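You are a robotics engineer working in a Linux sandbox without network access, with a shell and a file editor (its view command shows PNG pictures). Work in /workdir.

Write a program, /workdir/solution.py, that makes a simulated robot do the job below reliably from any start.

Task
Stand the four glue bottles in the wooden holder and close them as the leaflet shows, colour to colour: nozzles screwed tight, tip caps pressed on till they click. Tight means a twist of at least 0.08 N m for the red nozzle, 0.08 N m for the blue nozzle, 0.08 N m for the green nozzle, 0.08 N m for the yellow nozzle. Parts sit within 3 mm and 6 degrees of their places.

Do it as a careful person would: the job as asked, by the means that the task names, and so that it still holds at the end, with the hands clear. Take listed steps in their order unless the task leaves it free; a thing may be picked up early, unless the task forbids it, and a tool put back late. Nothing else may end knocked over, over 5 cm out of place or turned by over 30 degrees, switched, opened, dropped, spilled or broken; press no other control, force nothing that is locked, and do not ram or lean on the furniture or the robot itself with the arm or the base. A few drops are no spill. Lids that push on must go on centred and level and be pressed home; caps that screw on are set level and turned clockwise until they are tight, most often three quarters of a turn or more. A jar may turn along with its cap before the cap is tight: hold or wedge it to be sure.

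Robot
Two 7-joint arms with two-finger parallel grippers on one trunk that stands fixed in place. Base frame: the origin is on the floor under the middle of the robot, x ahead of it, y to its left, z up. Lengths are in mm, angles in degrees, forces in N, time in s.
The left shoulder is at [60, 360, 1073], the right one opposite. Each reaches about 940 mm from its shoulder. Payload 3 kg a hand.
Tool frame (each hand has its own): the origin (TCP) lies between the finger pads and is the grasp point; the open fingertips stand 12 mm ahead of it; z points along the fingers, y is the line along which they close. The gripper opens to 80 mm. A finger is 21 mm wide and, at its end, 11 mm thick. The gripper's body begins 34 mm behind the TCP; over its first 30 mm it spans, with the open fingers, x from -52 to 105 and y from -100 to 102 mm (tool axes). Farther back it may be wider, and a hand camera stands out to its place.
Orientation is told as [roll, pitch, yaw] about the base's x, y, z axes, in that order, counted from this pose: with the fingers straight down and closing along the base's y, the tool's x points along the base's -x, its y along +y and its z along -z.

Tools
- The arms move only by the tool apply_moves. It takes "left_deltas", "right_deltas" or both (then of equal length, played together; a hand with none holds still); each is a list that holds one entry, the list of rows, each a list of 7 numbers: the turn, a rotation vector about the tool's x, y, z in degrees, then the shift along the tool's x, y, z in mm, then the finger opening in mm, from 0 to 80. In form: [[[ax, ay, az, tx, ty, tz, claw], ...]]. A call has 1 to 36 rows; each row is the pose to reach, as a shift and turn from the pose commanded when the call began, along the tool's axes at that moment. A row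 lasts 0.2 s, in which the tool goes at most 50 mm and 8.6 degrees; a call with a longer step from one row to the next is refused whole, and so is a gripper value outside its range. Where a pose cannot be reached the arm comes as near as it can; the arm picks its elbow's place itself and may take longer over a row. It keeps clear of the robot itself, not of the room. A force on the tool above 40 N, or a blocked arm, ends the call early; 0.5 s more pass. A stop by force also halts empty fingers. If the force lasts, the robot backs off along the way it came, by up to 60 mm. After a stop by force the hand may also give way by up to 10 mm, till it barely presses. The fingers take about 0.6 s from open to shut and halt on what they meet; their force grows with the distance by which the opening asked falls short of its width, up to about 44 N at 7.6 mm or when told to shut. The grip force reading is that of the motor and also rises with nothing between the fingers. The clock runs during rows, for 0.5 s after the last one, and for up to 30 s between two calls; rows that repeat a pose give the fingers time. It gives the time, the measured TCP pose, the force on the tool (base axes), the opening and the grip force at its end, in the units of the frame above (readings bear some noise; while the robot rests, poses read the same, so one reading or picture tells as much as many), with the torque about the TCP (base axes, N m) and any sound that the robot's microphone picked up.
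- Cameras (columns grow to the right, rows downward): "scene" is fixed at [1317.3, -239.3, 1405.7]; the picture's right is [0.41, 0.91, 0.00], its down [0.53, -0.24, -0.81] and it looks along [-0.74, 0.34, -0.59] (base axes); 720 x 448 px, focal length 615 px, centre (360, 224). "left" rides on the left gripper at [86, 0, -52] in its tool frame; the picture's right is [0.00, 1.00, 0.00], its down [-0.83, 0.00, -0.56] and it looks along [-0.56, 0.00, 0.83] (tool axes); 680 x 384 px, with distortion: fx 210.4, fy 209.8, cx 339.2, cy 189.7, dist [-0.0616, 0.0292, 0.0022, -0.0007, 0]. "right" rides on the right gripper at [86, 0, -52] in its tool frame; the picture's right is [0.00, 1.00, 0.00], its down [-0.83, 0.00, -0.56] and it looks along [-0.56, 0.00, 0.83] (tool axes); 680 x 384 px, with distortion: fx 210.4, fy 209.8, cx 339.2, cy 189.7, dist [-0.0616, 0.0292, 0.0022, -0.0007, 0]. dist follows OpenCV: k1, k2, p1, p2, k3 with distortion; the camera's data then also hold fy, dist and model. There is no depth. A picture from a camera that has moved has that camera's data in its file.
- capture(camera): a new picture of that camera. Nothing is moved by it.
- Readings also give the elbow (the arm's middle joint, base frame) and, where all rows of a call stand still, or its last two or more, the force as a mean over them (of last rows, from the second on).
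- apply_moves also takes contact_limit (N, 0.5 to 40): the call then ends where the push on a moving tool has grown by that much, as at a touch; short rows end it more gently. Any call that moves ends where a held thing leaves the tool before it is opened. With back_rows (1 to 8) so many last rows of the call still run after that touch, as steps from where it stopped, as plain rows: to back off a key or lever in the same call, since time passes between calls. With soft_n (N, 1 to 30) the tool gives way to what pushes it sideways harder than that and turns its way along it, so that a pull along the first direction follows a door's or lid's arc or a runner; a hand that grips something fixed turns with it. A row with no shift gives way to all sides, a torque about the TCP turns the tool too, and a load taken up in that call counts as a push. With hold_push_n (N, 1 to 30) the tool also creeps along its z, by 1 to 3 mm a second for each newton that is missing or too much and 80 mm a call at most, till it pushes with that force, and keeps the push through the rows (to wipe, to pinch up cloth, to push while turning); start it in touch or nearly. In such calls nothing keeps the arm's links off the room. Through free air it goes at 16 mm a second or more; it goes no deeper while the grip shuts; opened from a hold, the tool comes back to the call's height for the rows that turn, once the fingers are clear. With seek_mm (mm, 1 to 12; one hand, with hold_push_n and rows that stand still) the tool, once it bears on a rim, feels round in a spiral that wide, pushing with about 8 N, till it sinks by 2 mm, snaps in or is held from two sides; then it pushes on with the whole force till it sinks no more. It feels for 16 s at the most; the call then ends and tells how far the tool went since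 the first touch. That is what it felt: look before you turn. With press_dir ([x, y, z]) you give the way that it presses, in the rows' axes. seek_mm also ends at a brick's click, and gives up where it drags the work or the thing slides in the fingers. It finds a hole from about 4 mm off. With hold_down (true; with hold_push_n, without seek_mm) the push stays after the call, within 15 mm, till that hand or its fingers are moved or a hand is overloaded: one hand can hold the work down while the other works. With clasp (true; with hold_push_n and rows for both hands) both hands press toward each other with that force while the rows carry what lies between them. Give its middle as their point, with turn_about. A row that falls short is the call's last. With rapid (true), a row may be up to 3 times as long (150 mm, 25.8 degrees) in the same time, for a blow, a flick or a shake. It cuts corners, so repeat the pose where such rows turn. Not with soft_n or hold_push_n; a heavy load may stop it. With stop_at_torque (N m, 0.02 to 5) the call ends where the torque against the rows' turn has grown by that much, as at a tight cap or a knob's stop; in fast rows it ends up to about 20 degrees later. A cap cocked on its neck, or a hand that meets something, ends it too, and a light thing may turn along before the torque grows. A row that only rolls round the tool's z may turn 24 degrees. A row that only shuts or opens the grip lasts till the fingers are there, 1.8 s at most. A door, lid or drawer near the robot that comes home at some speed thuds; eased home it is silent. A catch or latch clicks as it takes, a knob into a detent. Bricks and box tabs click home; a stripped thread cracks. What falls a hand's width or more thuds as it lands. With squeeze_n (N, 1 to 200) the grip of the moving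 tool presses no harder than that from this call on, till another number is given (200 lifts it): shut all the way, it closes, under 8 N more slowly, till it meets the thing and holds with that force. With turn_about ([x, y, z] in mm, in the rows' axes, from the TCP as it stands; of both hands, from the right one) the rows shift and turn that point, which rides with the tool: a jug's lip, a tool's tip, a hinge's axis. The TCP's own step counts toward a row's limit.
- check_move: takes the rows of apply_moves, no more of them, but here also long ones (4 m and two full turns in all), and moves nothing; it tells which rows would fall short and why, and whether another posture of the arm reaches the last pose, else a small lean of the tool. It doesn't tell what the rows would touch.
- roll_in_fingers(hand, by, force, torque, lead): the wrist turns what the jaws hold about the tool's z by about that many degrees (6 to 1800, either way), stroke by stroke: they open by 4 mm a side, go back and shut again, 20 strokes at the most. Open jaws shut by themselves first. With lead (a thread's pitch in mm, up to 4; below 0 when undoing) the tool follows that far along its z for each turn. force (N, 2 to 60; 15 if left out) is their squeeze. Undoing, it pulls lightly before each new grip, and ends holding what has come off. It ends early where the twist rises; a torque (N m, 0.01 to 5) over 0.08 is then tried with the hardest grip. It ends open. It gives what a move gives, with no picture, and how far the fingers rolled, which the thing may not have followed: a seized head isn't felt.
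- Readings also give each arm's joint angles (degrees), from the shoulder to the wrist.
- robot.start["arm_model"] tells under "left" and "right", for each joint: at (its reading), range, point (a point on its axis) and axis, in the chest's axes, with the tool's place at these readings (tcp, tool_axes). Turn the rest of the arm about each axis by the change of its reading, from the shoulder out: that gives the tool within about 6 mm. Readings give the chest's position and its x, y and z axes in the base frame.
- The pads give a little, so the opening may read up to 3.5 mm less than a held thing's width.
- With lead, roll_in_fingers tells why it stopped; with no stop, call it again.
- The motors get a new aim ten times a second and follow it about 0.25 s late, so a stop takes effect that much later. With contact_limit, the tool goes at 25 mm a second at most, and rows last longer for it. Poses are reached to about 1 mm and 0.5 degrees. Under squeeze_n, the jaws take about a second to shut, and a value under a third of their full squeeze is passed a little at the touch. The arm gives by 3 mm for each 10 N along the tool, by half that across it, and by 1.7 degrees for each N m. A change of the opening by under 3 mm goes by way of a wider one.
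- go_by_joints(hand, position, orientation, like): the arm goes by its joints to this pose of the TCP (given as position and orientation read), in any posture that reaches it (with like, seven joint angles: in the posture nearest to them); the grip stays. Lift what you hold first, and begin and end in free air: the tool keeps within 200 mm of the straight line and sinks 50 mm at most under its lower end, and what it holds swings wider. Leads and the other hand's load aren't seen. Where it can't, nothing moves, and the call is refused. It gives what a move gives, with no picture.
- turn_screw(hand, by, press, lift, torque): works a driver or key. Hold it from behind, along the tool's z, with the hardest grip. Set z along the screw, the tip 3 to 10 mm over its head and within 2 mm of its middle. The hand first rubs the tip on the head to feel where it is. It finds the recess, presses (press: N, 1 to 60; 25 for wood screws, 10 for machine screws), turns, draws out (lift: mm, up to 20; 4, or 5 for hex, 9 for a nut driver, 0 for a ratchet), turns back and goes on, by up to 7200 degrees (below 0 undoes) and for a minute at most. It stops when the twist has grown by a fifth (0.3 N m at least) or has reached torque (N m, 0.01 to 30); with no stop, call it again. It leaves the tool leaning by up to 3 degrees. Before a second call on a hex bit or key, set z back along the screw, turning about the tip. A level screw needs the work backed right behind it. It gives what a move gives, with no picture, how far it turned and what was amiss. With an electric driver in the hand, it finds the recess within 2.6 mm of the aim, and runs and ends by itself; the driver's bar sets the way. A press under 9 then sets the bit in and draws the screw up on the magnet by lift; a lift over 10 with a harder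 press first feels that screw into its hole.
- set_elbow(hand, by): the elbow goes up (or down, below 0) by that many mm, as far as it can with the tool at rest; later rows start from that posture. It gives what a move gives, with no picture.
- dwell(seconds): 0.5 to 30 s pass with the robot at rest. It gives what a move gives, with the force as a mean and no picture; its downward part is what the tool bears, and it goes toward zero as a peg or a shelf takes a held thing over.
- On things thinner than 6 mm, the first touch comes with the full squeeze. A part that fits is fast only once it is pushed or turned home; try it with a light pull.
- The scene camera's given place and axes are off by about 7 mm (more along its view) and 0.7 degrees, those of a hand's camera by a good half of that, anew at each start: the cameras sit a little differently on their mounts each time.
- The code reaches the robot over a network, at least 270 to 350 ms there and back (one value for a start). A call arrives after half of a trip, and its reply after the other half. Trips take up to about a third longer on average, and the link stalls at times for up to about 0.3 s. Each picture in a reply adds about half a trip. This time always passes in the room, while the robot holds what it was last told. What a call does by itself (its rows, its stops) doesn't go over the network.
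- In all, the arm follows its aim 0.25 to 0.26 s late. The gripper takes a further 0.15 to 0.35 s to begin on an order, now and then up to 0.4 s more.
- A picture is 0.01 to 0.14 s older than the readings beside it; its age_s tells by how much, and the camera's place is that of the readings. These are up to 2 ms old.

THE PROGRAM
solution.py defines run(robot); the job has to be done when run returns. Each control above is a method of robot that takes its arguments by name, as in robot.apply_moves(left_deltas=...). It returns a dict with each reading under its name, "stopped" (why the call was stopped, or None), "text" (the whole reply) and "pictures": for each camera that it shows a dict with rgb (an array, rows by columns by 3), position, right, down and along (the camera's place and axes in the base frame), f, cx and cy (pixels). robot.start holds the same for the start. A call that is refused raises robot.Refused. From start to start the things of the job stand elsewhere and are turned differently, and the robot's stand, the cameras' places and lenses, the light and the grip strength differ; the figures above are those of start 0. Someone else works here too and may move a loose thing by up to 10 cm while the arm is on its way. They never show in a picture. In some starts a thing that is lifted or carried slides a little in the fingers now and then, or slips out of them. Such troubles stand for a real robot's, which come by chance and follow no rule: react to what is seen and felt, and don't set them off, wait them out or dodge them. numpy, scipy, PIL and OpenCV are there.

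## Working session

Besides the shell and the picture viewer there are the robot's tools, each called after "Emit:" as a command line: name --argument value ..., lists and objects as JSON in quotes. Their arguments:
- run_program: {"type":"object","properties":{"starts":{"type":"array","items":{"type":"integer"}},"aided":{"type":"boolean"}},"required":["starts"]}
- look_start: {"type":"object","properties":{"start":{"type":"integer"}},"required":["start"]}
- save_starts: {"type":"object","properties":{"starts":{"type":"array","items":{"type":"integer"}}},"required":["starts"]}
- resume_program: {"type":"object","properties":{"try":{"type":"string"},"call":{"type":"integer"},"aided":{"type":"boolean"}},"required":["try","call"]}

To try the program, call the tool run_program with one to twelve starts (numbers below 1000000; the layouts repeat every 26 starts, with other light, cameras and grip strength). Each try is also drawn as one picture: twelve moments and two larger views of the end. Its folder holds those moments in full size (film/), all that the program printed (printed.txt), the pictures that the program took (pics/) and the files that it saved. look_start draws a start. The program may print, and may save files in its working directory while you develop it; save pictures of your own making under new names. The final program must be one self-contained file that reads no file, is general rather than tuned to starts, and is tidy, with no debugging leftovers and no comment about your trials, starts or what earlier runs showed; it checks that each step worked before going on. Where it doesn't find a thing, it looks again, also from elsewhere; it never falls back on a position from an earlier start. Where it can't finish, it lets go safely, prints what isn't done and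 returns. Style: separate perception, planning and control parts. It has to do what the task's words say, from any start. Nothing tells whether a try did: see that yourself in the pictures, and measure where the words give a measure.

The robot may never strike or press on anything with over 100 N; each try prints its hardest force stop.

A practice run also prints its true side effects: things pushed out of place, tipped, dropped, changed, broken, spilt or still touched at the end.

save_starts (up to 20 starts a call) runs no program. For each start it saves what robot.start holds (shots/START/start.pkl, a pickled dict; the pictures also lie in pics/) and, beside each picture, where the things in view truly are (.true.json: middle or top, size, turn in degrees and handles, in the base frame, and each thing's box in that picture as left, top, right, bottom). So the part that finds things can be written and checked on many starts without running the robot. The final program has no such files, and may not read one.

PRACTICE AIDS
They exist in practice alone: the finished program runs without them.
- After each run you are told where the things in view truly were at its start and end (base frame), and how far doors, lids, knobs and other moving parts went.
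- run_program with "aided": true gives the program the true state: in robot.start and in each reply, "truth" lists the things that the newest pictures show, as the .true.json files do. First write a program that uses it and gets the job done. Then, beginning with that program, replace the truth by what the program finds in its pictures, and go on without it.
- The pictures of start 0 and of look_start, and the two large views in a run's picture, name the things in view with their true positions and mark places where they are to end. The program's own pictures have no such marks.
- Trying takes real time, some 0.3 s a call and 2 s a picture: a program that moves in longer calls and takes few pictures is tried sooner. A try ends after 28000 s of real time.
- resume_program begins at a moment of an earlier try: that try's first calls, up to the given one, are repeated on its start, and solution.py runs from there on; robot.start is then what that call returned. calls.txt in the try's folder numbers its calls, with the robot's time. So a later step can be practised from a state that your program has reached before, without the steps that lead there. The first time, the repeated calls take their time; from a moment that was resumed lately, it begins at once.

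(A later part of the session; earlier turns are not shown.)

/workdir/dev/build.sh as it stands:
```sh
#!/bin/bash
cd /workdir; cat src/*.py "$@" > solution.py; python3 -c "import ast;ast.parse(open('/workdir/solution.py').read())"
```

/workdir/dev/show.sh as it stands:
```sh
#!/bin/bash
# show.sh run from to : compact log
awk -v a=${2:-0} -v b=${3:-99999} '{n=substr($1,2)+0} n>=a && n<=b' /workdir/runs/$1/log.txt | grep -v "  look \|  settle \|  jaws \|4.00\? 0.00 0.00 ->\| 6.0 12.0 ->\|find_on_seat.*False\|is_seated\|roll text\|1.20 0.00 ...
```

```bash
cd /workdir; pkill -f q7.py; dev/build.sh dev/x_log.py; cat dev/x_log.py dev/x_drop.py dev/x_drag.py; cat dev/p13.py; grep -c OK /tmp/q7_b.txt; grep -v OK /tmp/q7_b.txt
```

```text
import pickle as _pk, time as _tm, traceback as _tb, json as _js
np.set_printoptions(precision=1, suppress=True, linewidth=200)
_ST = {"w": None, "n": 0, "pics": [], "setbacks": 0, "t": 0}
_MAX_SETBACKS = 12
def _f(x):
    if isinstance(x, Frame): return f"F{x.p}y{x.yaw:.0f}l{x.lean:.1f}"
    if isinstance(x, HandPose): return f"H{x.p}y{x.yaw:.0f}t{x.tilt:.1f}"
    if isinstance(x, Fit): return f"fit {_f(x.frame)} a{x.agreement:.2f} n{sum(t.sought for t in x.traces)}"
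    if isinstance(x, Grasp): return f"G{_f(x.pose)}w{x.width:.0f}"
    if isinstance(x, Arm): return x.hand
    if isinstance(x, Move): return f"M {x.cost:.1f} {_f(x.arm)} {_f(x.grasp)} seat {_f(x.seats[0]) if x.seats else None}"
    if isinstance(x, View): return "view"
    if isinstance(x, Drag): return "drag"
    if isinstance(x, float): return f"{x:.2f}" if abs(x) < 1.3 else f"{x:.1f}"
    if isinstance(x, (tuple, list)): return "(" + ",".join(map(_f, x[:4])) + ")"
    return str(x)
def _log(*a):
    with open("log.txt", "a") as f: f.write(f"#{_ST['n']} " + " ".join(map(str, a)) + "\n")
def _true(part):
    for t in _ST.get("truth") or []:
        if t["name"].replace("-labelled glue", "") == str(part):
            return f"TRUE {t['centre'][0]:.0f} {t['centre'][1]:.0f} {t['foot_top_z'][0]:.0f} y{t['yaw']:.0f} t{t['tilt']}"
    return ""
def _wrap(cls, name, post=None, pre=False):
    fn = getattr(cls, name, None)
    if fn is None: return
    def w(self, *a, **k):
        if pre: _log(">", name, *[_f(x) for x in a if not isinstance(x, list)], f"t={_ST['t']}")
        t = _tm.process_time()
        r = fn(self, *a, **k)
        if not pre: _log("  ", name, *[_f(x) for x in a if not isinstance(x, (View, list))], "->", _f(r), post(self, a, r) if post else "", f"[{_tm.process_time()-t:.1f}s]" if _tm.process_time()-t > 1 else "")
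        return r
    setattr(cls, name, w)
_arm = lambda s, a, r: f"| {s.tool.p} F{s.read('force')} op{s.opening} gf{s.read('grip_force')} {s.reply.get('heard') or ''} {(s.reply['stopped'] or '')[:110 if 'roll' in s.reply['text'] else 17]}"
for _n in ("lower", "jaws", "roll", "settle"): _wrap(Arm, _n, _arm)
for _n in ("assemble", "seek", "recover", "put_down", "lower_to_table", "screw_tight", "press_from_above", "set_on", "grip", "move_aside", "inspect", "drag"): _wrap(Worker, _n, pre=True)
for _n in ("refit", "find", "best_pose", "find_on_seat", "is_seated"): _wrap(Scene, _n, lambda s, a, r: _true(a[0]))
_wrap(Scene, "measure_seat")
_wrap(Scene, "in_hand", lambda s, a, r: (f"world {_f(a[2].tool @ r)} " if r else "") + _true(a[0]))
_wrap(Planner, "dragging", lambda s, a, r: f"{r.arm.hand} {_f(r.pose)} {r.shift}" if r else "")
_take = Worker.take
def _take2(self, part, aside):
    try: return _take(self, part, aside)
    finally: _log("   took", part, _f(self.move) if self.move else None)
Worker.take = _take2
_look = Arm.look
def _look2(self):
    v = _look(self)
    w = _ST["w"]
    _ST["pics"].append(dict(n=_ST["n"], hand=self.hand, tool=(v.tool.p, v.tool.R), opening=v.opening, error=self.mount.error.change, given=(self.mount.given.p, self.mount.given.R),
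        holder=(w.scene.holder.frame.p, w.scene.holder.frame.yaw, w.scene.holder.order) if w.scene else None,
        parts={str(p): (p.frame.p, p.frame.R, p.placed) for p in w.scene.parts.values() if p.frame} if w.scene else None,
        load=(str(w.load.part), w.load.held.p, w.load.held.R) if w.load else None, truth=_ST.get("truth")))
    _pk.dump(_ST["pics"], open("looks.pkl", "wb"))
    _log("   look", self.hand, v.tool.p, "q", self.read("joint angles").round())
    return v
Arm.look = _look2
_init = Worker.__init__
def _init2(self, robot):
    _init(self, robot); _ST["w"] = self
Worker.__init__ = _init2
class _Spy:
    def __init__(s, r): s._r = r; s.start = r.start; s.Refused = r.Refused
    def __getattr__(s, n):
        fn = getattr(s._r, n)
        def w(**k):
            try: r = fn(**k)
            except s.Refused as e:
                _log("   !! REFUSED", n, str(k)[:200], e); raise
            _ST["n"] += 1; _ST["t"] = r.get("time_s", _ST["t"])
            if n == "capture": _ST["truth"] = r.get("truth")
            elif n == "roll_in_fingers": _log("   roll text:", {x: r[x] for x in r if not x.startswith(("left", "right", "chest", "text", "pictures", "truth"))})
            elif r.get("stopped") and ("contact_limit" not in k or "changed by as much" not in r["stopped"]) or r.get("heard"): _log("   !!", n, "t", r["time_s"], r.get("heard"), r["stopped"])
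            return r
        return w
_run = run
_print = print
class _Abort(BaseException): pass
def print(*a):
    _log("PRINT", *a); _print(*a)
    if str(a[0]).startswith(("Setback", "Stopped")):
        import sys as _sys
        if not isinstance(_sys.exc_info()[1], Trouble): _log(_tb.format_exc()); _print("NUMERIC FAILURE")
        _ST["setbacks"] += 1
        if _ST["setbacks"] >= _MAX_SETBACKS: raise _Abort()
def run(robot):
    try: _run(_Spy(robot))
    except _Abort: _print("aborted")
    except Exception:
        _log(_tb.format_exc()); _print(_tb.format_exc()[-600:])

# ---- dev only: drop things on purpose
_DROP = dict(shapes=(BOTTLE,), chance=0.8, most=4, stop_stage=1)
_MAX_SETBACKS = 12
_travel = Worker.travel
_dropped = []
def _travel2(self, arm, goal):
    if "rng" not in _ST: _ST["rng"] = np.random.default_rng(int(abs(arm.robot.start["left_force"][0] * 1e3) + arm.robot.start["pictures"]["left"]["rgb"].sum() % 100000))
    rng = _ST["rng"]
    if self.load and self.load.part.shape in _DROP["shapes"] and self.load.part not in _dropped:
        _dropped.append(self.load.part)
        if rng.random() < _DROP["chance"] and _ST.setdefault("drops", 0) < _DROP["most"]:
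            _ST["drops"] += 1
            load = [self.load.held(solid.corners) for solid in self.load.part.shape.solids]
            above, *others = route(self.scene, arm.chain, arm.pose, goal, load)
            how = rng.choice(3, p=(0.6, 0.3, 0.1))
            if how == 0: arm.go(arm.pose.towards(above, rng.uniform(0.6, 1.0)))
            elif how == 1: arm.go(above); arm.swing(above.towards(others[0], rng.uniform(0.1, 0.9)))
            else: _travel(self, arm, goal)
            _log("DROP", self.load.part, how, _f(self.load.frame))
            arm.jaws(min(self.load.grasp.width + 6, 80)); arm.jaws(0.0, squeeze_n=30)
            raise Trouble("dropped on purpose")
    _travel(self, arm, goal)
Worker.travel = _travel2
_next = Agenda.next_step
def _next2(self):
    r = _next(self)
    if r and r[0] == "assemble" and r[1].stage >= _DROP["stop_stage"]:
        _log("BELIEF", *[f"{p}:{_f(p.frame)}" for p in self.scene.parts.values()]); _print("stage done"); raise _Abort()
    return r
Agenda.next_step = _next2

# ---- dev only: does a lying bottle follow pressing fingertips?
_next3 = Agenda.next_step
def _next4(self):
    w = _ST["w"]; scene = w.scene
    for part in scene.parts.values():
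        if part.shape is BOTTLE and part.fallen:
            for k, (force, mode, opening) in enumerate(((4, "pos", 0.0), (8, "hold", 0.0), (15, "hold", 0.0), (3, "hold", 0.0))):
                pl = Planner(scene, part)
                top = part.frame(BOTTLE.seams)[:, 2].max()
                point = part.frame((0, 0, 45.0)) * (1, 1, 0) + (top + 12) * UP
                ways = [turn("z", heading(part.frame.R[:, 2]) + a)[:, 0] for a in ((0, 180) if top > 785 else (0, 90, 180, 270))]
                way = max(ways, key=lambda d: pl.room.clearance(part.frame(BOTTLE.seams) + 25 * d) - 0.01 * np.linalg.norm(point + 25 * d - scene.holder.frame.p))
                ch = pl.from_above(w.arms, point + 12 * way, 0.0)
                if not ch: _print("no pose"); break
                arm, pose = ch; pose = HandPose(point, pose.yaw)
                w.take_turn(arm); arm.claw = 60.0
                w.travel(arm, pose.shifted(45 * UP)); arm.look(); t0 = _true(part)
                arm.jaws(0.0, squeeze_n=15.0)
                arm.go(pose.shifted(6 * UP), step=8.0); arm.lower(pose.p[2] - 10, 1.0, force)
                z = arm.tool.p[2]; p0 = arm.tool.p
                r = arm.glide(arm.pose.shifted(25 * way), step=3.0, **({"hold_push_n": force} if mode == "hold" else {}))
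                f = arm.read("force"); arm.commanded = arm.tool; moved = arm.tool.p - p0
                arm.rise(45.0); arm.jaws(60.0); v = arm.look()
                _print(force, mode, "top", round(top), "z", round(z - 12), "hand moved", moved, "F", f, r and r[:40], "|", t0, "->", _true(part))
                if not scene.find(part, [v] + w.look_round(part.frame.p, 2), part.frame.p, 160.0, True): break
            raise _Abort()
    return _next3(self)
Agenda.next_step = _next4
_DROP.update(chance=1.0)
from load import *
class FakeRobot:
    def __init__(s,n): s.start=start(n)
def fake_scene(s):
    h=max(filter(None,map(spot_holder,start_views(s))),key=lambda f:f[1].agreement)[0]
    H=Holder(Frame.upright(*h.frame.p[:2]+(2,2),740,round(h.frame.yaw/45)*45),h.order)
    S=Scene.__new__(Scene); S.holder=H; S.table=740.; T=truth(s)
    S.parts={(p.shape,p.colour):p for p in parts_of(T)}
    for sh in SHAPES:
        for c in H.order: S.parts.setdefault((sh,c),Part(sh,c))
    S.boards=[Solid.around(H.frame([(u,250+z*.6+w,z) for u in (-330,700) for z in (0,400) for w in (0,6)])).down_to(740)]
    S.heaps=[Solid.box((240,-170,0),(300,210,18)).at(H.frame)]
    S.standing_room=[p.frame.p for p in S.parts.values() if p.frame]
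    return S
class FakeWorker:
    def __init__(w,s): w.scene=fake_scene(s); w.arms=[Arm(FakeRobot(s),h) for h in HANDS]; w.o=[]
    def tag(w,pl,r):
        c,a,g=r; j=a.chain.solve(g.pose); gap=min(pl.room.clearance(g.pose.frame(hand_points(g.opening))),pl.room.clearance(a.chain.wrist_balls(j),WRIST_RADIUS)); e=a.chain.spare(j)
        return f"{a.hand[0]}{'W' if g.width>50 else ''}{g.pose.tilt or ''}"+(f'g{gap:.0f}' if gap<7 else '')+(f'e{e:.0f}' if e<12 else '')
    def recover(w): pass
    def seek(w,p): w.o.append(f'SEEK[{p}]'); raise Trouble('x')
    def move_aside(w,p):
        pl=Planner(w.scene,p); m=pl.next_move(w.arms,True)
        if m is None: w.o.append('NOASIDE'); return
        tag=w.tag(pl,(m.cost,m.arm,m.grasp))
        p.frame=pl.placing(m.arm.chain,m.grasp.pose.frame.inverse@p.frame,m.grasp.opening,m.seats,m.grasp.pose.yaw)[1]
        w.o.append(f'ASIDE[{p} {tag} {w.scene.holder.frame.inverse(p.frame.p)[:2].round()}]')
    def assemble(w,p):
        S=w.scene
        if p.frame:
            pl=Planner(S,p); m=pl.carrying(w.arms,[S.seat(p,SET)])
            if not m.arm and p.setbacks<1: w.o.append(f'LATER[{p}]'); raise Trouble('x')
            w.o.append(w.tag(pl,(m.cost,m.arm,m.grasp)) if m.arm else f'NONE[{p}]')
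        p.frame=S.seat(p,HOME); p.placed=p.done=True
        if p.shape is NOZZLE and not Planner(S,p).from_above(w.arms,p.frame((0,0,14.5)),44): w.o.append('NOSCREW')
def one(s):
    w=FakeWorker(s); t=time.time(); sol.print=lambda *a:None; work_through(w,Agenda(w.scene,w.arms))
    return ' '.join([str(s),*w.o,'%.0fs'%(time.time()-t)])
if __name__=='__main__':
    from multiprocessing import Pool
    with Pool(2) as P:
        for r in P.imap(one,list(map(int,sys.argv[1:]))): print(r,flush=True)
36
FAIL 4 flat uv[167. 184.] a101 seat[yb w30 c0] NONE[gb] 75s
```

```bash
cd /workdir/dev; (time timeout 560 python3 p13.py $(seq 0 25)) 2>&1 | cut -c1-330 | tail -40
```

```text
0 l ASIDE[blue tip cap l-22.5g5e7 [109. 132.]] r-22.5 lW l l l r-7.5g4 l r l r l 37s
1 l l r-15.0e8 l l r l l-22.5 l l l l 24s
2 l l7.5 r l r l l l l l l l-7.5 20s
3 l r r-15.0 l r l r l-30.0 l r r r 30s
4 l rW40.0e11 l r l35.0g2 r r r l-30.0g4e9 l l-15.0 r7.5 65s
5 l r l15.0 l15.0 l-22.5 l r-15.0 l l r r l 23s
6 r r l15.0 r-7.5 r7.5 l7.5 r l r r r r 28s
7 l r r-7.5 r l l7.5 l7.5 l l45.0g6 l l15.0 l 27s
8 l r l l15.0 r-15.0 l l l7.5 l l l l7.5 22s
9 l r r l l r r-7.5 r-7.5 r l l r-30.0 18s
10 l l r-7.5 l l r r l l l l7.5 l 16s
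11 l15.0 l r rg6 l r l r l l l-30.0 l 20s
12 l7.5 r l l30.0 r-30.0 l l l l-7.5 l r l-15.0 20s
13 l r r r r-22.5 l l l-22.5 l l l l7.5 27s
14 l r l22.5 r r l r l r r-7.5 l r 24s
15 l r-7.5 r r l r l r l r7.5 l r 30s
16 l l l l30.0 r l-22.5 l r-30.0g6 r r-22.5 l r-30.0 22s
17 l r l l r l-7.5 l l l l r-15.0 l 29s
18 l r7.5 l15.0 r l7.5 l l l-22.5 r l7.5 l r-15.0 32s
19 l r rg6 l15.0 r l l7.5 r7.5 l l7.5 l l-22.5 31s
20 r r r r r r l7.5 r r l l r-22.5 26s
21 ASIDE[blue tip cap r-7.5 [-119.  130.]] l30.0e6 l r30.0 r l l l r-7.5 l45.0 l l-7.5 r 34s
22 r r l15.0 l15.0 l l r-22.5 l-22.5 r l7.5 l l 31s
23 l7.5 r r rg6 r r l-22.5 r rg7 r l l7.5 31s
24 r r l15.0 r-15.0 r l l22.5 l7.5 l7.5 r l-30.0g4 l 25s
25 ASIDE[red nozzle l-7.5 [ 71. -96.]] l r r-15.0 r r l r-22.5g5 l7.5 l-15.0 l l r 25s

real	6m22.911s
user	12m10.570s
sys	0m1.239s
```

Emit:
run_program --starts '[44,49,50,51,52,53,54,55,56,57]'

```text
start 44: the program ran to its end; ended at 936 s after 350 calls; force stops 0; side effects: none; picture: runs/027_start44/film.png
truly, at the start (base frame, mm): red-labelled glue bottle middle [584.0, 299.0, 793.0], turned 18.0 degrees; blue-labelled glue bottle middle [451.0, 270.0, 793.0], turned -152.0 degrees; green-labelled glue bottle middle [736.0, 249.0, 793.0], turned 51.0 degrees; yellow-labelled glue bottle middle [382.0, 126.0, 793.0], turned -123.0 degrees; red nozzle middle [468.0, -2.0, 757.0], turned -165.0 degrees; red tip cap middle [674.0, 52.0, 752.0], turned 172.0 degrees; blue nozzle middle [746.0, 326.0, 757.0], turned 157.0 degrees; blue tip cap middle [387.0, -25.0, 752.0], turned 146.0 degrees; green nozzle middle [578.0, -5.0, 757.0], turned -66.0 degrees; green tip cap middle [749.0, 27.0, 752.0], turned -44.0 degrees; yellow nozzle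 middle [529.0, 236.0, 757.0], turned -34.0 degrees; yellow tip cap middle [520.0, 80.0, 752.0], turned 134.0 degrees; glue bottle leaflet middle [627.0, 499.0, 873.0], turned -4.0 degrees; white pouch bundle middle [835.0, 45.0, 748.0], turned 3.0 degrees; pink pouch bundle middle [835.0, 315.0, 748.0], turned 2.0 degrees
truly, at the end (base frame, mm): red-labelled glue bottle middle [469.0, 161.0, 801.0], turned -90.0 degrees; blue-labelled glue bottle middle [533.0, 160.0, 801.0], turned -89.0 degrees; green-labelled glue bottle middle [597.0, 159.0, 801.0], turned 91.0 degrees; yellow-labelled glue bottle middle [661.0, 160.0, 801.0], turned -89.0 degrees; red nozzle middle [469.0, 161.0, 861.0], turned -167.0 degrees; red tip cap middle [469.0, 161.0, 871.0], turned 172.0 degrees; blue nozzle middle [533.0, 160.0, 861.0], turned 142.0 degrees; blue tip cap middle [533.0, 160.0, 871.0], turned 145.0 degrees; green nozzle middle [597.0, 159.0, 861.0], turned -64.0 degrees; green tip cap middle [597.0, 159.0, 871.0], turned -43.0 degrees; yellow nozzle middle [661.0, 160.0, 861.0], turned -33.0 degrees; yellow tip cap middle [661.0, 160.0, 871.0], turned 135.0 degrees
Setback: the left hand did not arrive (stopped in row 6 (left hand): the held thing left the tool; the commanded pose is now the measured one).
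All four bottles stand closed in the holder.

start 49: the program ran to its end; ended at 823 s after 301 calls; force stops 0; side effects: none; picture: runs/027_start49/film.png
truly, at the start (base frame, mm): red-labelled glue bottle middle [599.0, 249.0, 793.0], turned -99.0 degrees; blue-labelled glue bottle middle [392.0, 186.0, 793.0], turned -103.0 degrees; green-labelled glue bottle middle [645.0, 131.0, 793.0], turned 27.0 degrees; yellow-labelled glue bottle middle [283.0, 142.0, 793.0], turned 40.0 degrees; red nozzle middle [370.0, 16.0, 757.0], turned -62.0 degrees; red tip cap middle [475.0, 25.0, 752.0], turned -22.0 degrees; blue nozzle middle [661.0, -31.0, 757.0], turned -121.0 degrees; blue tip cap middle [354.0, 245.0, 752.0], turned -141.0 degrees; green nozzle middle [499.0, 194.0, 757.0], turned -112.0 degrees; green tip cap middle [554.0, 212.0, 752.0], turned -165.0 degrees; yellow nozzle middle [579.0, 12.0, 757.0], turned 87.0 degrees; yellow tip cap middle [323.0, 1.0, 752.0], turned -22.0 degrees; glue bottle leaflet middle [462.0, 457.0, 873.0], turned -3.0 degrees
truly, at the end (base frame, mm): red-labelled glue bottle middle [369.0, 111.0, 801.0], turned -88.0 degrees; blue-labelled glue bottle middle [433.0, 109.0, 801.0], turned -88.0 degrees; green-labelled glue bottle middle [497.0, 111.0, 801.0], turned 90.0 degrees; yellow-labelled glue bottle middle [561.0, 110.0, 801.0], turned 92.0 degrees; red nozzle middle [369.0, 111.0, 861.0], turned -45.0 degrees; red tip cap middle [369.0, 111.0, 871.0], turned -5.0 degrees; blue nozzle middle [433.0, 109.0, 861.0], turned -121.0 degrees; blue tip cap middle [433.0, 109.0, 871.0], turned -140.0 degrees; green nozzle middle [497.0, 111.0, 861.0], turned -127.0 degrees; green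 tip cap middle [497.0, 111.0, 871.0], turned -138.0 degrees; yellow nozzle middle [561.0, 110.0, 861.0], turned 88.0 degrees; yellow tip cap middle [561.0, 110.0, 871.0], turned -6.0 degrees
All four bottles stand closed in the holder.

start 50: the program ran to its end; ended at 853 s after 305 calls; force stops 0; side effects: none; picture: runs/027_start50/film.png
truly, at the start (base frame, mm): red-labelled glue bottle middle [554.0, 231.0, 793.0], turned -97.0 degrees; blue-labelled glue bottle middle [462.0, 256.0, 793.0], turned 170.0 degrees; green-labelled glue bottle middle [657.0, 238.0, 793.0], turned 57.0 degrees; yellow-labelled glue bottle middle [794.0, -25.0, 793.0], turned 48.0 degrees; red nozzle middle [635.0, 5.0, 757.0], turned -18.0 degrees; red tip cap middle [823.0, 79.0, 752.0], turned -160.0 degrees; blue nozzle middle [778.0, 275.0, 757.0], turned 146.0 degrees; blue tip cap middle [736.0, 26.0, 752.0], turned -78.0 degrees; green nozzle middle [487.0, 201.0, 757.0], turned -56.0 degrees; green tip cap middle [687.0, 175.0, 752.0], turned -123.0 degrees; yellow nozzle middle [431.0, -10.0, 757.0], turned -130.0 degrees; yellow tip cap middle [545.0, -36.0, 752.0], turned -94.0 degrees; glue bottle leaflet middle [628.0, 450.0, 873.0], turned -3.0 degrees
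truly, at the end (base frame, mm): red-labelled glue bottle middle [520.0, 110.0, 801.0], turned -89.0 degrees; blue-labelled glue bottle middle [583.0, 109.0, 801.0], turned 91.0 degrees; green-labelled glue bottle middle [647.0, 110.0, 801.0], turned 89.0 degrees; yellow-labelled glue bottle middle [711.0, 109.0, 801.0], turned 91.0 degrees; red nozzle middle [520.0, 110.0, 861.0], turned -16.0 degrees; red tip cap middle [520.0, 110.0, 871.0], turned -115.0 degrees; blue nozzle middle [583.0, 109.0, 861.0], turned 116.0 degrees; blue tip cap middle [583.0, 109.0, 871.0], turned -92.0 degrees; green nozzle middle [647.0, 110.0, 861.0], turned -42.0 degrees; green tip cap middle [647.0, 110.0, 871.0], turned -124.0 degrees; yellow nozzle middle [711.0, 109.0, 861.0], turned 17.0 degrees; yellow tip cap middle [711.0, 109.0, 871.0], turned -105.0 degrees
All four bottles stand closed in the holder.

start 51: the program ran to its end; ended at 828 s after 290 calls; force stops 0; side effects: none; picture: runs/027_start51/film.png
truly, at the start (base frame, mm): red-labelled glue bottle middle [546.0, -96.0, 793.0], turned 128.0 degrees; blue-labelled glue bottle middle [528.0, 270.0, 793.0], turned -92.0 degrees; green-labelled glue bottle middle [682.0, 186.0, 793.0], turned 28.0 degrees; yellow-labelled glue bottle middle [451.0, 190.0, 793.0], turned -20.0 degrees; red nozzle middle [791.0, 22.0, 757.0], turned 71.0 degrees; red tip cap middle [745.0, 138.0, 752.0], turned 9.0 degrees; blue nozzle middle [594.0, 238.0, 757.0], turned -87.0 degrees; blue tip cap middle [600.0, -97.0, 752.0], turned 89.0 degrees; green nozzle middle [598.0, -7.0, 757.0], turned 52.0 degrees; green tip cap middle [666.0, -73.0, 752.0], turned -126.0 degrees; yellow nozzle middle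 [426.0, 57.0, 757.0], turned -139.0 degrees; yellow tip cap middle [731.0, -79.0, 752.0], turned 53.0 degrees; glue bottle leaflet middle [655.0, 427.0, 873.0], turned 1.0 degrees; white pouch bundle middle [885.0, -55.0, 748.0], turned 3.0 degrees
truly, at the end (base frame, mm): red-labelled glue bottle middle [520.0, 59.0, 801.0], turned 90.0 degrees; blue-labelled glue bottle middle [583.0, 60.0, 801.0], turned -90.0 degrees; green-labelled glue bottle middle [648.0, 59.0, 801.0], turned 91.0 degrees; yellow-labelled glue bottle middle [712.0, 60.0, 801.0], turned -90.0 degrees; red nozzle middle [520.0, 59.0, 861.0], turned 117.0 degrees; red tip cap middle [520.0, 59.0, 871.0], turned -6.0 degrees; blue nozzle middle [583.0, 60.0, 861.0], turned -86.0 degrees; blue tip cap middle [583.0, 60.0, 871.0], turned 87.0 degrees; green nozzle middle [648.0, 59.0, 861.0], turned 54.0 degrees; green tip cap middle [648.0, 59.0, 871.0], turned -140.0 degrees; yellow nozzle middle [712.0, 60.0, 861.0], turned -123.0 degrees; yellow tip cap middle [712.0, 60.0, 871.0], turned 68.0 degrees
All four bottles stand closed in the holder.

start 52: the program ran to its end; ended at 954 s after 360 calls; force stops 0; side effects: none; picture: runs/027_start52/film.png
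truly, at the start (base frame, mm): red-labelled glue bottle middle [848.0, -36.0, 793.0], turned -161.0 degrees; blue-labelled glue bottle middle [694.0, 163.0, 793.0], turned -19.0 degrees; green-labelled glue bottle middle [818.0, 171.0, 793.0], turned -178.0 degrees; yellow-labelled glue bottle middle [544.0, 186.0, 793.0], turned -48.0 degrees; red nozzle middle [790.0, 268.0, 757.0], turned 127.0 degrees; red tip cap middle [607.0, -49.0, 752.0], turned 135.0 degrees; blue nozzle middle [507.0, -16.0, 757.0], turned 128.0 degrees; blue tip cap middle [877.0, 101.0, 752.0], turned 20.0 degrees; green nozzle middle [653.0, -45.0, 757.0], turned 170.0 degrees; green tip cap middle [473.0, 55.0, 752.0], turned -75.0 degrees; yellow nozzle middle [676.0, -95.0, 757.0], turned -76.0 degrees; yellow tip cap middle [535.0, -73.0, 752.0], turned -58.0 degrees; glue bottle leaflet middle [753.0, 416.0, 873.0], turned -2.0 degrees; pink pouch bundle middle [935.0, 215.0, 748.0], turned 2.0 degrees
truly, at the end (base frame, mm): red-labelled glue bottle middle [570.0, 60.0, 801.0], turned -90.0 degrees; blue-labelled glue bottle middle [633.0, 60.0, 801.0], turned -89.0 degrees; green-labelled glue bottle middle [697.0, 60.0, 801.0], turned 91.0 degrees; yellow-labelled glue bottle middle [761.0, 60.0, 801.0], turned -89.0 degrees; red nozzle middle [570.0, 60.0, 861.0], turned 82.0 degrees; red tip cap middle [570.0, 60.0, 871.0], turned 136.0 degrees; blue nozzle middle [633.0, 60.0, 861.0], turned 114.0 degrees; blue tip cap middle [633.0, 60.0, 871.0], turned 68.0 degrees; green nozzle middle [697.0, 60.0, 861.0], turned 140.0 degrees; green tip cap middle [697.0, 60.0, 871.0], turned -89.0 degrees; yellow nozzle middle [761.0, 60.0, 861.0], turned -59.0 degrees; yellow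 tip cap middle [761.0, 60.0, 871.0], turned -40.0 degrees
Setback: the hand met something over the green nozzle.
All four bottles stand closed in the holder.

start 53: the program ran to its end; ended at 1582 s after 654 calls; force stops 0; side effects: refill red tip on the floor; picture: runs/027_start53/film.png
truly, at the start (base frame, mm): red-labelled glue bottle middle [687.0, 166.0, 793.0], turned -135.0 degrees; blue-labelled glue bottle middle [594.0, 179.0, 793.0], turned -99.0 degrees; green-labelled glue bottle middle [835.0, -46.0, 793.0], turned -116.0 degrees; yellow-labelled glue bottle middle [727.0, 101.0, 793.0], turned -127.0 degrees; red nozzle middle [494.0, 9.0, 757.0], turned 152.0 degrees; red tip cap middle [485.0, -58.0, 752.0], turned 172.0 degrees; blue nozzle middle [711.0, -211.0, 757.0], turned 1.0 degrees; blue tip cap middle [580.0, -72.0, 752.0], turned 122.0 degrees; green nozzle middle [637.0, 226.0, 757.0], turned 128.0 degrees; green tip cap middle [625.0, -134.0, 752.0], turned 170.0 degrees; yellow nozzle middle [777.0, 14.0, 757.0], turned 84.0 degrees; yellow tip cap middle [562.0, -162.0, 752.0], turned -50.0 degrees; white pouch bundle middle [764.0, -276.0, 748.0], turned -42.0 degrees
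truly, at the end (base frame, mm): red-labelled glue bottle middle [586.0, 64.0, 801.0], turned -135.0 degrees; blue-labelled glue bottle middle [631.0, 19.0, 801.0], turned 46.0 degrees; green-labelled glue bottle middle [677.0, -26.0, 801.0], turned -135.0 degrees; yellow-labelled glue bottle middle [722.0, -72.0, 801.0], turned -134.0 degrees; red nozzle middle [586.0, 64.0, 861.0], turned 152.0 degrees; blue nozzle middle [631.0, 19.0, 861.0], turned 16.0 degrees; blue tip cap middle [631.0, 19.0, 871.0], turned 120.0 degrees; green nozzle middle [677.0, -26.0, 861.0], turned 128.0 degrees; green tip cap middle [677.0, -26.0, 871.0], turned 169.0 degrees; yellow nozzle middle [722.0, -72.0, 861.0], turned 119.0 degrees; yellow tip cap middle [722.0, -72.0, 871.0], turned -50.0 degrees
Setback: the left hand did not arrive (stopped (left hand): the held thing left the tool; the commanded pose is now the measured one).
Setback: the red tip cap is nowhere to be seen.
Setback: the red tip cap is nowhere to be seen.
Setback: the red tip cap is nowhere to be seen.
Not done: red tip cap.

start 54: the program ran to its end; ended at 882 s after 334 calls; force stops 0; side effects: none; picture: runs/027_start54/film.png
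truly, at the start (base frame, mm): red-labelled glue bottle middle [738.0, 18.0, 793.0], turned -38.0 degrees; blue-labelled glue bottle middle [630.0, 45.0, 793.0], turned -47.0 degrees; green-labelled glue bottle middle [636.0, -275.0, 793.0], turned -176.0 degrees; yellow-labelled glue bottle middle [571.0, 112.0, 793.0], turned -164.0 degrees; red nozzle middle [784.0, -120.0, 757.0], turned -179.0 degrees; red tip cap middle [692.0, -6.0, 752.0], turned 9.0 degrees; blue nozzle middle [491.0, -131.0, 757.0], turned -124.0 degrees; blue tip cap middle [503.0, -220.0, 752.0], turned -162.0 degrees; green nozzle middle [401.0, -115.0, 757.0], turned -39.0 degrees; green tip cap middle [493.0, 84.0, 752.0], turned 21.0 degrees; yellow nozzle middle [424.0, -162.0, 757.0], turned -26.0 degrees; yellow tip cap middle [574.0, -240.0, 752.0], turned -107.0 degrees; white pouch bundle middle [693.0, -346.0, 748.0], turned -42.0 degrees; yellow pouch bundle middle [788.0, -251.0, 748.0], turned -49.0 degrees; glue bottle leaflet middle [841.0, 164.0, 873.0], turned -50.0 degrees
truly, at the end (base frame, mm): red-labelled glue bottle middle [516.0, -6.0, 801.0], turned -135.0 degrees; blue-labelled glue bottle middle [561.0, -52.0, 801.0], turned 46.0 degrees; green-labelled glue bottle middle [607.0, -97.0, 801.0], turned -135.0 degrees; yellow-labelled glue bottle middle [651.0, -142.0, 801.0], turned -135.0 degrees; red nozzle middle [516.0, -6.0, 861.0], turned -179.0 degrees; red tip cap middle [516.0, -6.0, 871.0], turned -6.0 degrees; blue nozzle middle [561.0, -52.0, 861.0], turned -136.0 degrees; blue tip cap middle [561.0, -52.0, 871.0], turned -157.0 degrees; green nozzle middle [607.0, -97.0, 861.0], turned -39.0 degrees; green tip cap middle [607.0, -97.0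, 871.0], turned 21.0 degrees; yellow nozzle middle [651.0, -142.0, 861.0], turned -29.0 degrees; yellow tip cap middle [651.0, -142.0, 871.0], turned -93.0 degrees
All four bottles stand closed in the holder.

start 55: the program ran to its end; ended at 874 s after 331 calls; force stops 0; side effects: none; picture: runs/027_start55/film.png
truly, at the start (base frame, mm): red-labelled glue bottle middle [594.0, 188.0, 793.0], turned 7.0 degrees; blue-labelled glue bottle middle [394.0, 197.0, 793.0], turned 136.0 degrees; green-labelled glue bottle middle [693.0, 157.0, 793.0], turned 67.0 degrees; yellow-labelled glue bottle middle [613.0, 252.0, 793.0], turned -174.0 degrees; red nozzle middle [464.0, 214.0, 757.0], turned -158.0 degrees; red tip cap middle [400.0, -109.0, 752.0], turned -138.0 degrees; blue nozzle middle [523.0, 171.0, 757.0], turned -81.0 degrees; blue tip cap middle [439.0, -33.0, 752.0], turned 134.0 degrees; green nozzle middle [335.0, 263.0, 757.0], turned -108.0 degrees; green tip cap middle [580.0, -39.0, 752.0], turned -104.0 degrees; yellow nozzle middle [465.0, 139.0, 757.0], turned -126.0 degrees; yellow tip cap middle [525.0, -30.0, 752.0], turned -8.0 degrees; glue bottle leaflet middle [535.0, 404.0, 873.0], turned -2.0 degrees; white pouch bundle middle [785.0, -55.0, 748.0], turned 3.0 degrees; yellow pouch bundle middle [785.0, 80.0, 748.0], turned -4.0 degrees
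truly, at the end (base frame, mm): red-labelled glue bottle middle [419.0, 60.0, 801.0], turned 90.0 degrees; blue-labelled glue bottle middle [482.0, 59.0, 801.0], turned 90.0 degrees; green-labelled glue bottle middle [547.0, 60.0, 801.0], turned 91.0 degrees; yellow-labelled glue bottle middle [611.0, 60.0, 801.0], turned -90.0 degrees; red nozzle middle [419.0, 60.0, 861.0], turned -158.0 degrees; red tip cap middle [419.0, 60.0, 871.0], turned -139.0 degrees; blue nozzle middle [482.0, 59.0, 861.0], turned -97.0 degrees; blue tip cap middle [482.0, 59.0, 871.0], turned 134.0 degrees; green nozzle middle [547.0, 60.0, 861.0], turned -92.0 degrees; green tip cap middle [547.0, 60.0, 871.0], turned -114.0 degrees; yellow nozzle middle [611.0, 60.0, 861.0], turned -111.0 degrees; yellow tip cap middle [611.0, 60.0, 871.0], turned -20.0 degrees
Setback: the red bottle is not properly between the fingers.
All four bottles stand closed in the holder.

start 56: the program ran to its end; ended at 1188 s after 449 calls; force stops 0; side effects: none; picture: runs/027_start56/film.png
truly, at the start (base frame, mm): red-labelled glue bottle middle [712.0, 98.0, 793.0], turned 150.0 degrees; blue-labelled glue bottle middle [560.0, -117.0, 793.0], turned -41.0 degrees; green-labelled glue bottle middle [908.0, -121.0, 793.0], turned 75.0 degrees; yellow-labelled glue bottle middle [496.0, -11.0, 793.0], turned 42.0 degrees; red nozzle middle [863.0, 51.0, 757.0], turned 39.0 degrees; red tip cap middle [775.0, 3.0, 752.0], turned -35.0 degrees; blue nozzle middle [642.0, -188.0, 757.0], turned -73.0 degrees; blue tip cap middle [499.0, -127.0, 752.0], turned 162.0 degrees; green nozzle middle [786.0, -296.0, 757.0], turned 115.0 degrees; green tip cap middle [803.0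, 62.0, 752.0], turned -68.0 degrees; yellow nozzle middle [697.0, -270.0, 757.0], turned 180.0 degrees; yellow tip cap middle [841.0, -225.0, 752.0], turned 33.0 degrees; white pouch bundle middle [834.0, -346.0, 748.0], turned -42.0 degrees; glue bottle leaflet middle [988.0, 168.0, 873.0], turned -45.0 degrees
truly, at the end (base frame, mm): red-labelled glue bottle middle [657.0, -7.0, 801.0], turned -134.0 degrees; blue-labelled glue bottle middle [702.0, -52.0, 801.0], turned -135.0 degrees; green-labelled glue bottle middle [747.0, -97.0, 801.0], turned 45.0 degrees; yellow-labelled glue bottle middle [793.0, -143.0, 801.0], turned 46.0 degrees; red nozzle middle [657.0, -7.0, 861.0], turned 37.0 degrees; red tip cap middle [657.0, -7.0, 871.0], turned -33.0 degrees; blue nozzle middle [702.0, -52.0, 861.0], turned -72.0 degrees; blue tip cap middle [702.0, -52.0, 871.0], turned 175.0 degrees; green nozzle middle [747.0, -97.0, 861.0], turned 130.0 degrees; green tip cap middle [747.0, -97.0, 871.0], turned -53.0 degrees; yellow nozzle middle [793.0, -143.0, 861.0], turned 167.0 degrees; yellow tip cap middle [793.0, -143.0, 871.0], turned 34.0 degrees
Setback: the red bottle is not properly between the fingers.
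Setback: the hand met something over the red nozzle.
Setback: the seat of the red nozzle is not as expected.
Setback: the hand met something over the red tip cap.
All four bottles stand closed in the holder.

start 57: the program ran to its end; ended at 1007 s after 384 calls; force stops 0; side effects: none; picture: runs/027_start57/film.png
truly, at the start (base frame, mm): red-labelled glue bottle middle [772.0, 41.0, 793.0], turned 129.0 degrees; blue-labelled glue bottle middle [562.0, 15.0, 793.0], turned -60.0 degrees; green-labelled glue bottle middle [682.0, 306.0, 793.0], turned -20.0 degrees; yellow-labelled glue bottle middle [601.0, 305.0, 793.0], turned 36.0 degrees; red nozzle middle [530.0, 240.0, 757.0], turned -47.0 degrees; red tip cap middle [766.0, 325.0, 752.0], turned 14.0 degrees; blue nozzle middle [796.0, 253.0, 757.0], turned -51.0 degrees; blue tip cap middle [687.0, 51.0, 752.0], turned -155.0 degrees; green nozzle middle [542.0, 83.0, 757.0], turned 89.0 degrees; green tip cap middle [443.0, 236.0, 752.0], turned -151.0 degrees; yellow nozzle middle [660.0, -28.0, 757.0], turned -164.0 degrees; yellow tip cap middle [715.0, -27.0, 752.0], turned -112.0 degrees; glue bottle leaflet middle [656.0, 500.0, 873.0], turned 2.0 degrees
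truly, at the end (base frame, mm): red-labelled glue bottle middle [519.0, 160.0, 801.0], turned 91.0 degrees; blue-labelled glue bottle middle [583.0, 160.0, 801.0], turned -89.0 degrees; green-labelled glue bottle middle [647.0, 161.0, 801.0], turned -89.0 degrees; yellow-labelled glue bottle middle [711.0, 160.0, 801.0], turned -89.0 degrees; red nozzle middle [519.0, 160.0, 861.0], turned -61.0 degrees; red tip cap middle [519.0, 160.0, 871.0], turned -20.0 degrees; blue nozzle middle [583.0, 160.0, 861.0], turned -49.0 degrees; blue tip cap middle [583.0, 160.0, 871.0], turned -155.0 degrees; green nozzle middle [647.0, 161.0, 861.0], turned 89.0 degrees; green tip cap middle [647.0, 161.0, 871.0], turned -165.0 degrees; yellow nozzle middle [711.0, 160.0, 861.0], turned -163.0 degrees; yellow tip cap middle [711.0, 160.0, 871.0], turned -111.0 degrees
Setback: the green bottle is not properly between the fingers.
Setback: the green bottle cannot be set down as it is held.
All four bottles stand closed in the holder.
```

```bash
cd /workdir; cat dev/brief.sh; n=$(grep -n "PRINT" runs/027_start53/log.txt | head -1 | cut -d: -f1); sed -n "$((n-22)),$((n+12))p" runs/027_start53/log.txt | cut -c1-230
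```

```text
#!/bin/bash
/workdir/dev/show.sh "$1" ${2:-27} ${3:-99999} ${4:-170} | grep -v "1.00 -> fit\|refit\| find \|> recover\|> set_on\|-> (0.55,None).*t90 *$"
#216    refit yellow bottle F[722.1 -69.9 748.3]y46l0.0 1.20 0.00 -> fit F[721.8 -70.8 748.3]y43l0.0 a0.81 n52  
#216    refit yellow nozzle F[721.8 -70.8 850.3]y43l0.0 0.50 3.0 -> fit F[721.5 -70.3 850.5]y43l0.0 a0.91 n75  
#216    is_seated yellow nozzle -> True  
#217    settle H[721.5 -70.3 887. ]y69t0.0 0.60 -> None | [721.7 -70.5 886.6] F[-0.6  0.1 -0.6] op43.9 gf0.1   
#218    lower 867.0 3.0 5.0 -> False | [721.5 -70.6 867.4] F[-0.4  0.1  0.2] op43.9 gf0.1   
#219    roll text: {'stopped': 'the twist at the wrist rose to the torque asked for', 'time_s': 676.1, 'fingers rolled': 711.0, 'strokes': 7}
#219    roll 1100.0 -> the twist at the wrist rose to the torque asked for | [721.3 -71.7 862.7] F[-0.2  0.5 -0.4] op43.2 gf0.1  the twist at the wrist rose to the torque asked for 
#220    jaws 44.0 -> None | [721.3 -71.7 862.7] F[ 0.  -1.2 -0.6] op43.2 gf0.0   
#222    look right [721.4 -71.5 907.5] q [ 17.  41.   9.  83.  -7.  57. -26.]
#222    refit yellow bottle F[721.8 -70.8 748.3]y43l0.0 1.20 0.00 -> fit F[721.4 -72.  748.3]y45l0.0 a0.80 n50  
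#222    refit yellow nozzle F[721.4 -72.  850.5]y45l0.0 0.50 3.0 -> fit F[721.5 -71.3 843.8]y45l0.0 a0.92 n74  
#222    is_seated yellow nozzle -> True  
#222 > assemble red tip cap t=679.0
#227    look left [485.5 -58.3 801.3] q [ 44.  33.   1. 116.  -1.  31.  45.]
#227    refit red tip cap F[484.8 -57.7 740.3]y-5l0.0 4.0 -> fit F[485.5 -57.2 740.3]y-5l0.0 a1.00 n47  
#227 > grip left red tip cap GH[485.2 -57.5 756.3]y-0t0.0w16 t=692.4
#228    settle H[485.2 -57.5 793.3]y-0t0.0 1.20 -> None | [485.1 -57.7 793.1] F[ 0.8  0.6 -0.3] op31.7 gf0.0   
#229    lower 756.3 3.0 5.0 -> False | [485.1 -57.6 755.7] F[ 0.1 -0.1 -0.5] op31.7 gf0.0   
#230    jaws 0.00 -> None | [485.1 -57.5 755.8] F[ 0.4 -0.2  0.9] op16.2 gf37.2   
#231    took red tip cap M 0.8 left GH[484.8 -57.7 756.3]y0t0.0w16 seat F[586.   64.  860.6]y45l0.0
#231 > set_on t=700.6
#233    !! go_by_joints t 705.1 thud, thud, thud stopped (left hand): the held thing left the tool; the commanded pose is now the measured one
#233 PRINT Setback: the left hand did not arrive (stopped (left hand): the held thing left the tool; the commanded pose is now the measured one).
#233 > recover t=705.1
#234    !! apply_moves t 706.1 None stopped in row 1 (left hand): the held thing left the tool; the commanded pose is now the measured one
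#235    jaws 32.0 -> None | [586.6  66.1 938.4] F[ 0.3 -0.3  0.1] op32.0 gf0.2   
#236 > seek red tip cap t=710.1
#239    look left [520.4 101.  941.1] q [ 26.   9.   3. 127.  -1.  49.   0.]
#243    look left [657.   39.6 930.2] q [  25.   29.    4.  101.   -4.   46. -168.]
#246    look left [617.6 132.4 950.3] q [ 24.  17.  -1. 114.  -6.  48. -87.]
#249    look left [538.6   6.3 930. ] q [ 35.  18.   0. 116.   7.  46.  81.]
#249    refit red bottle F[585.8  64.1 748.3]y45l0.0 1.20 0.00 -> fit F[586.   63.9 748.3]y43l0.0 a0.78 n266  
#249    refit red nozzle F[586.   63.9 844.6]y43l0.0 0.50 3.0 -> fit F[585.9  63.9 844.8]y43l0.0 a0.85 n137  
#249    refit red tip cap F[585.9  63.9 860.8]y43l0.0 0.50 3.0 -> fit F[585.5  64.  859.8]y43l0.0 a0.12 n114  
#249    is_seated red tip cap -> False  [1.1s]
```

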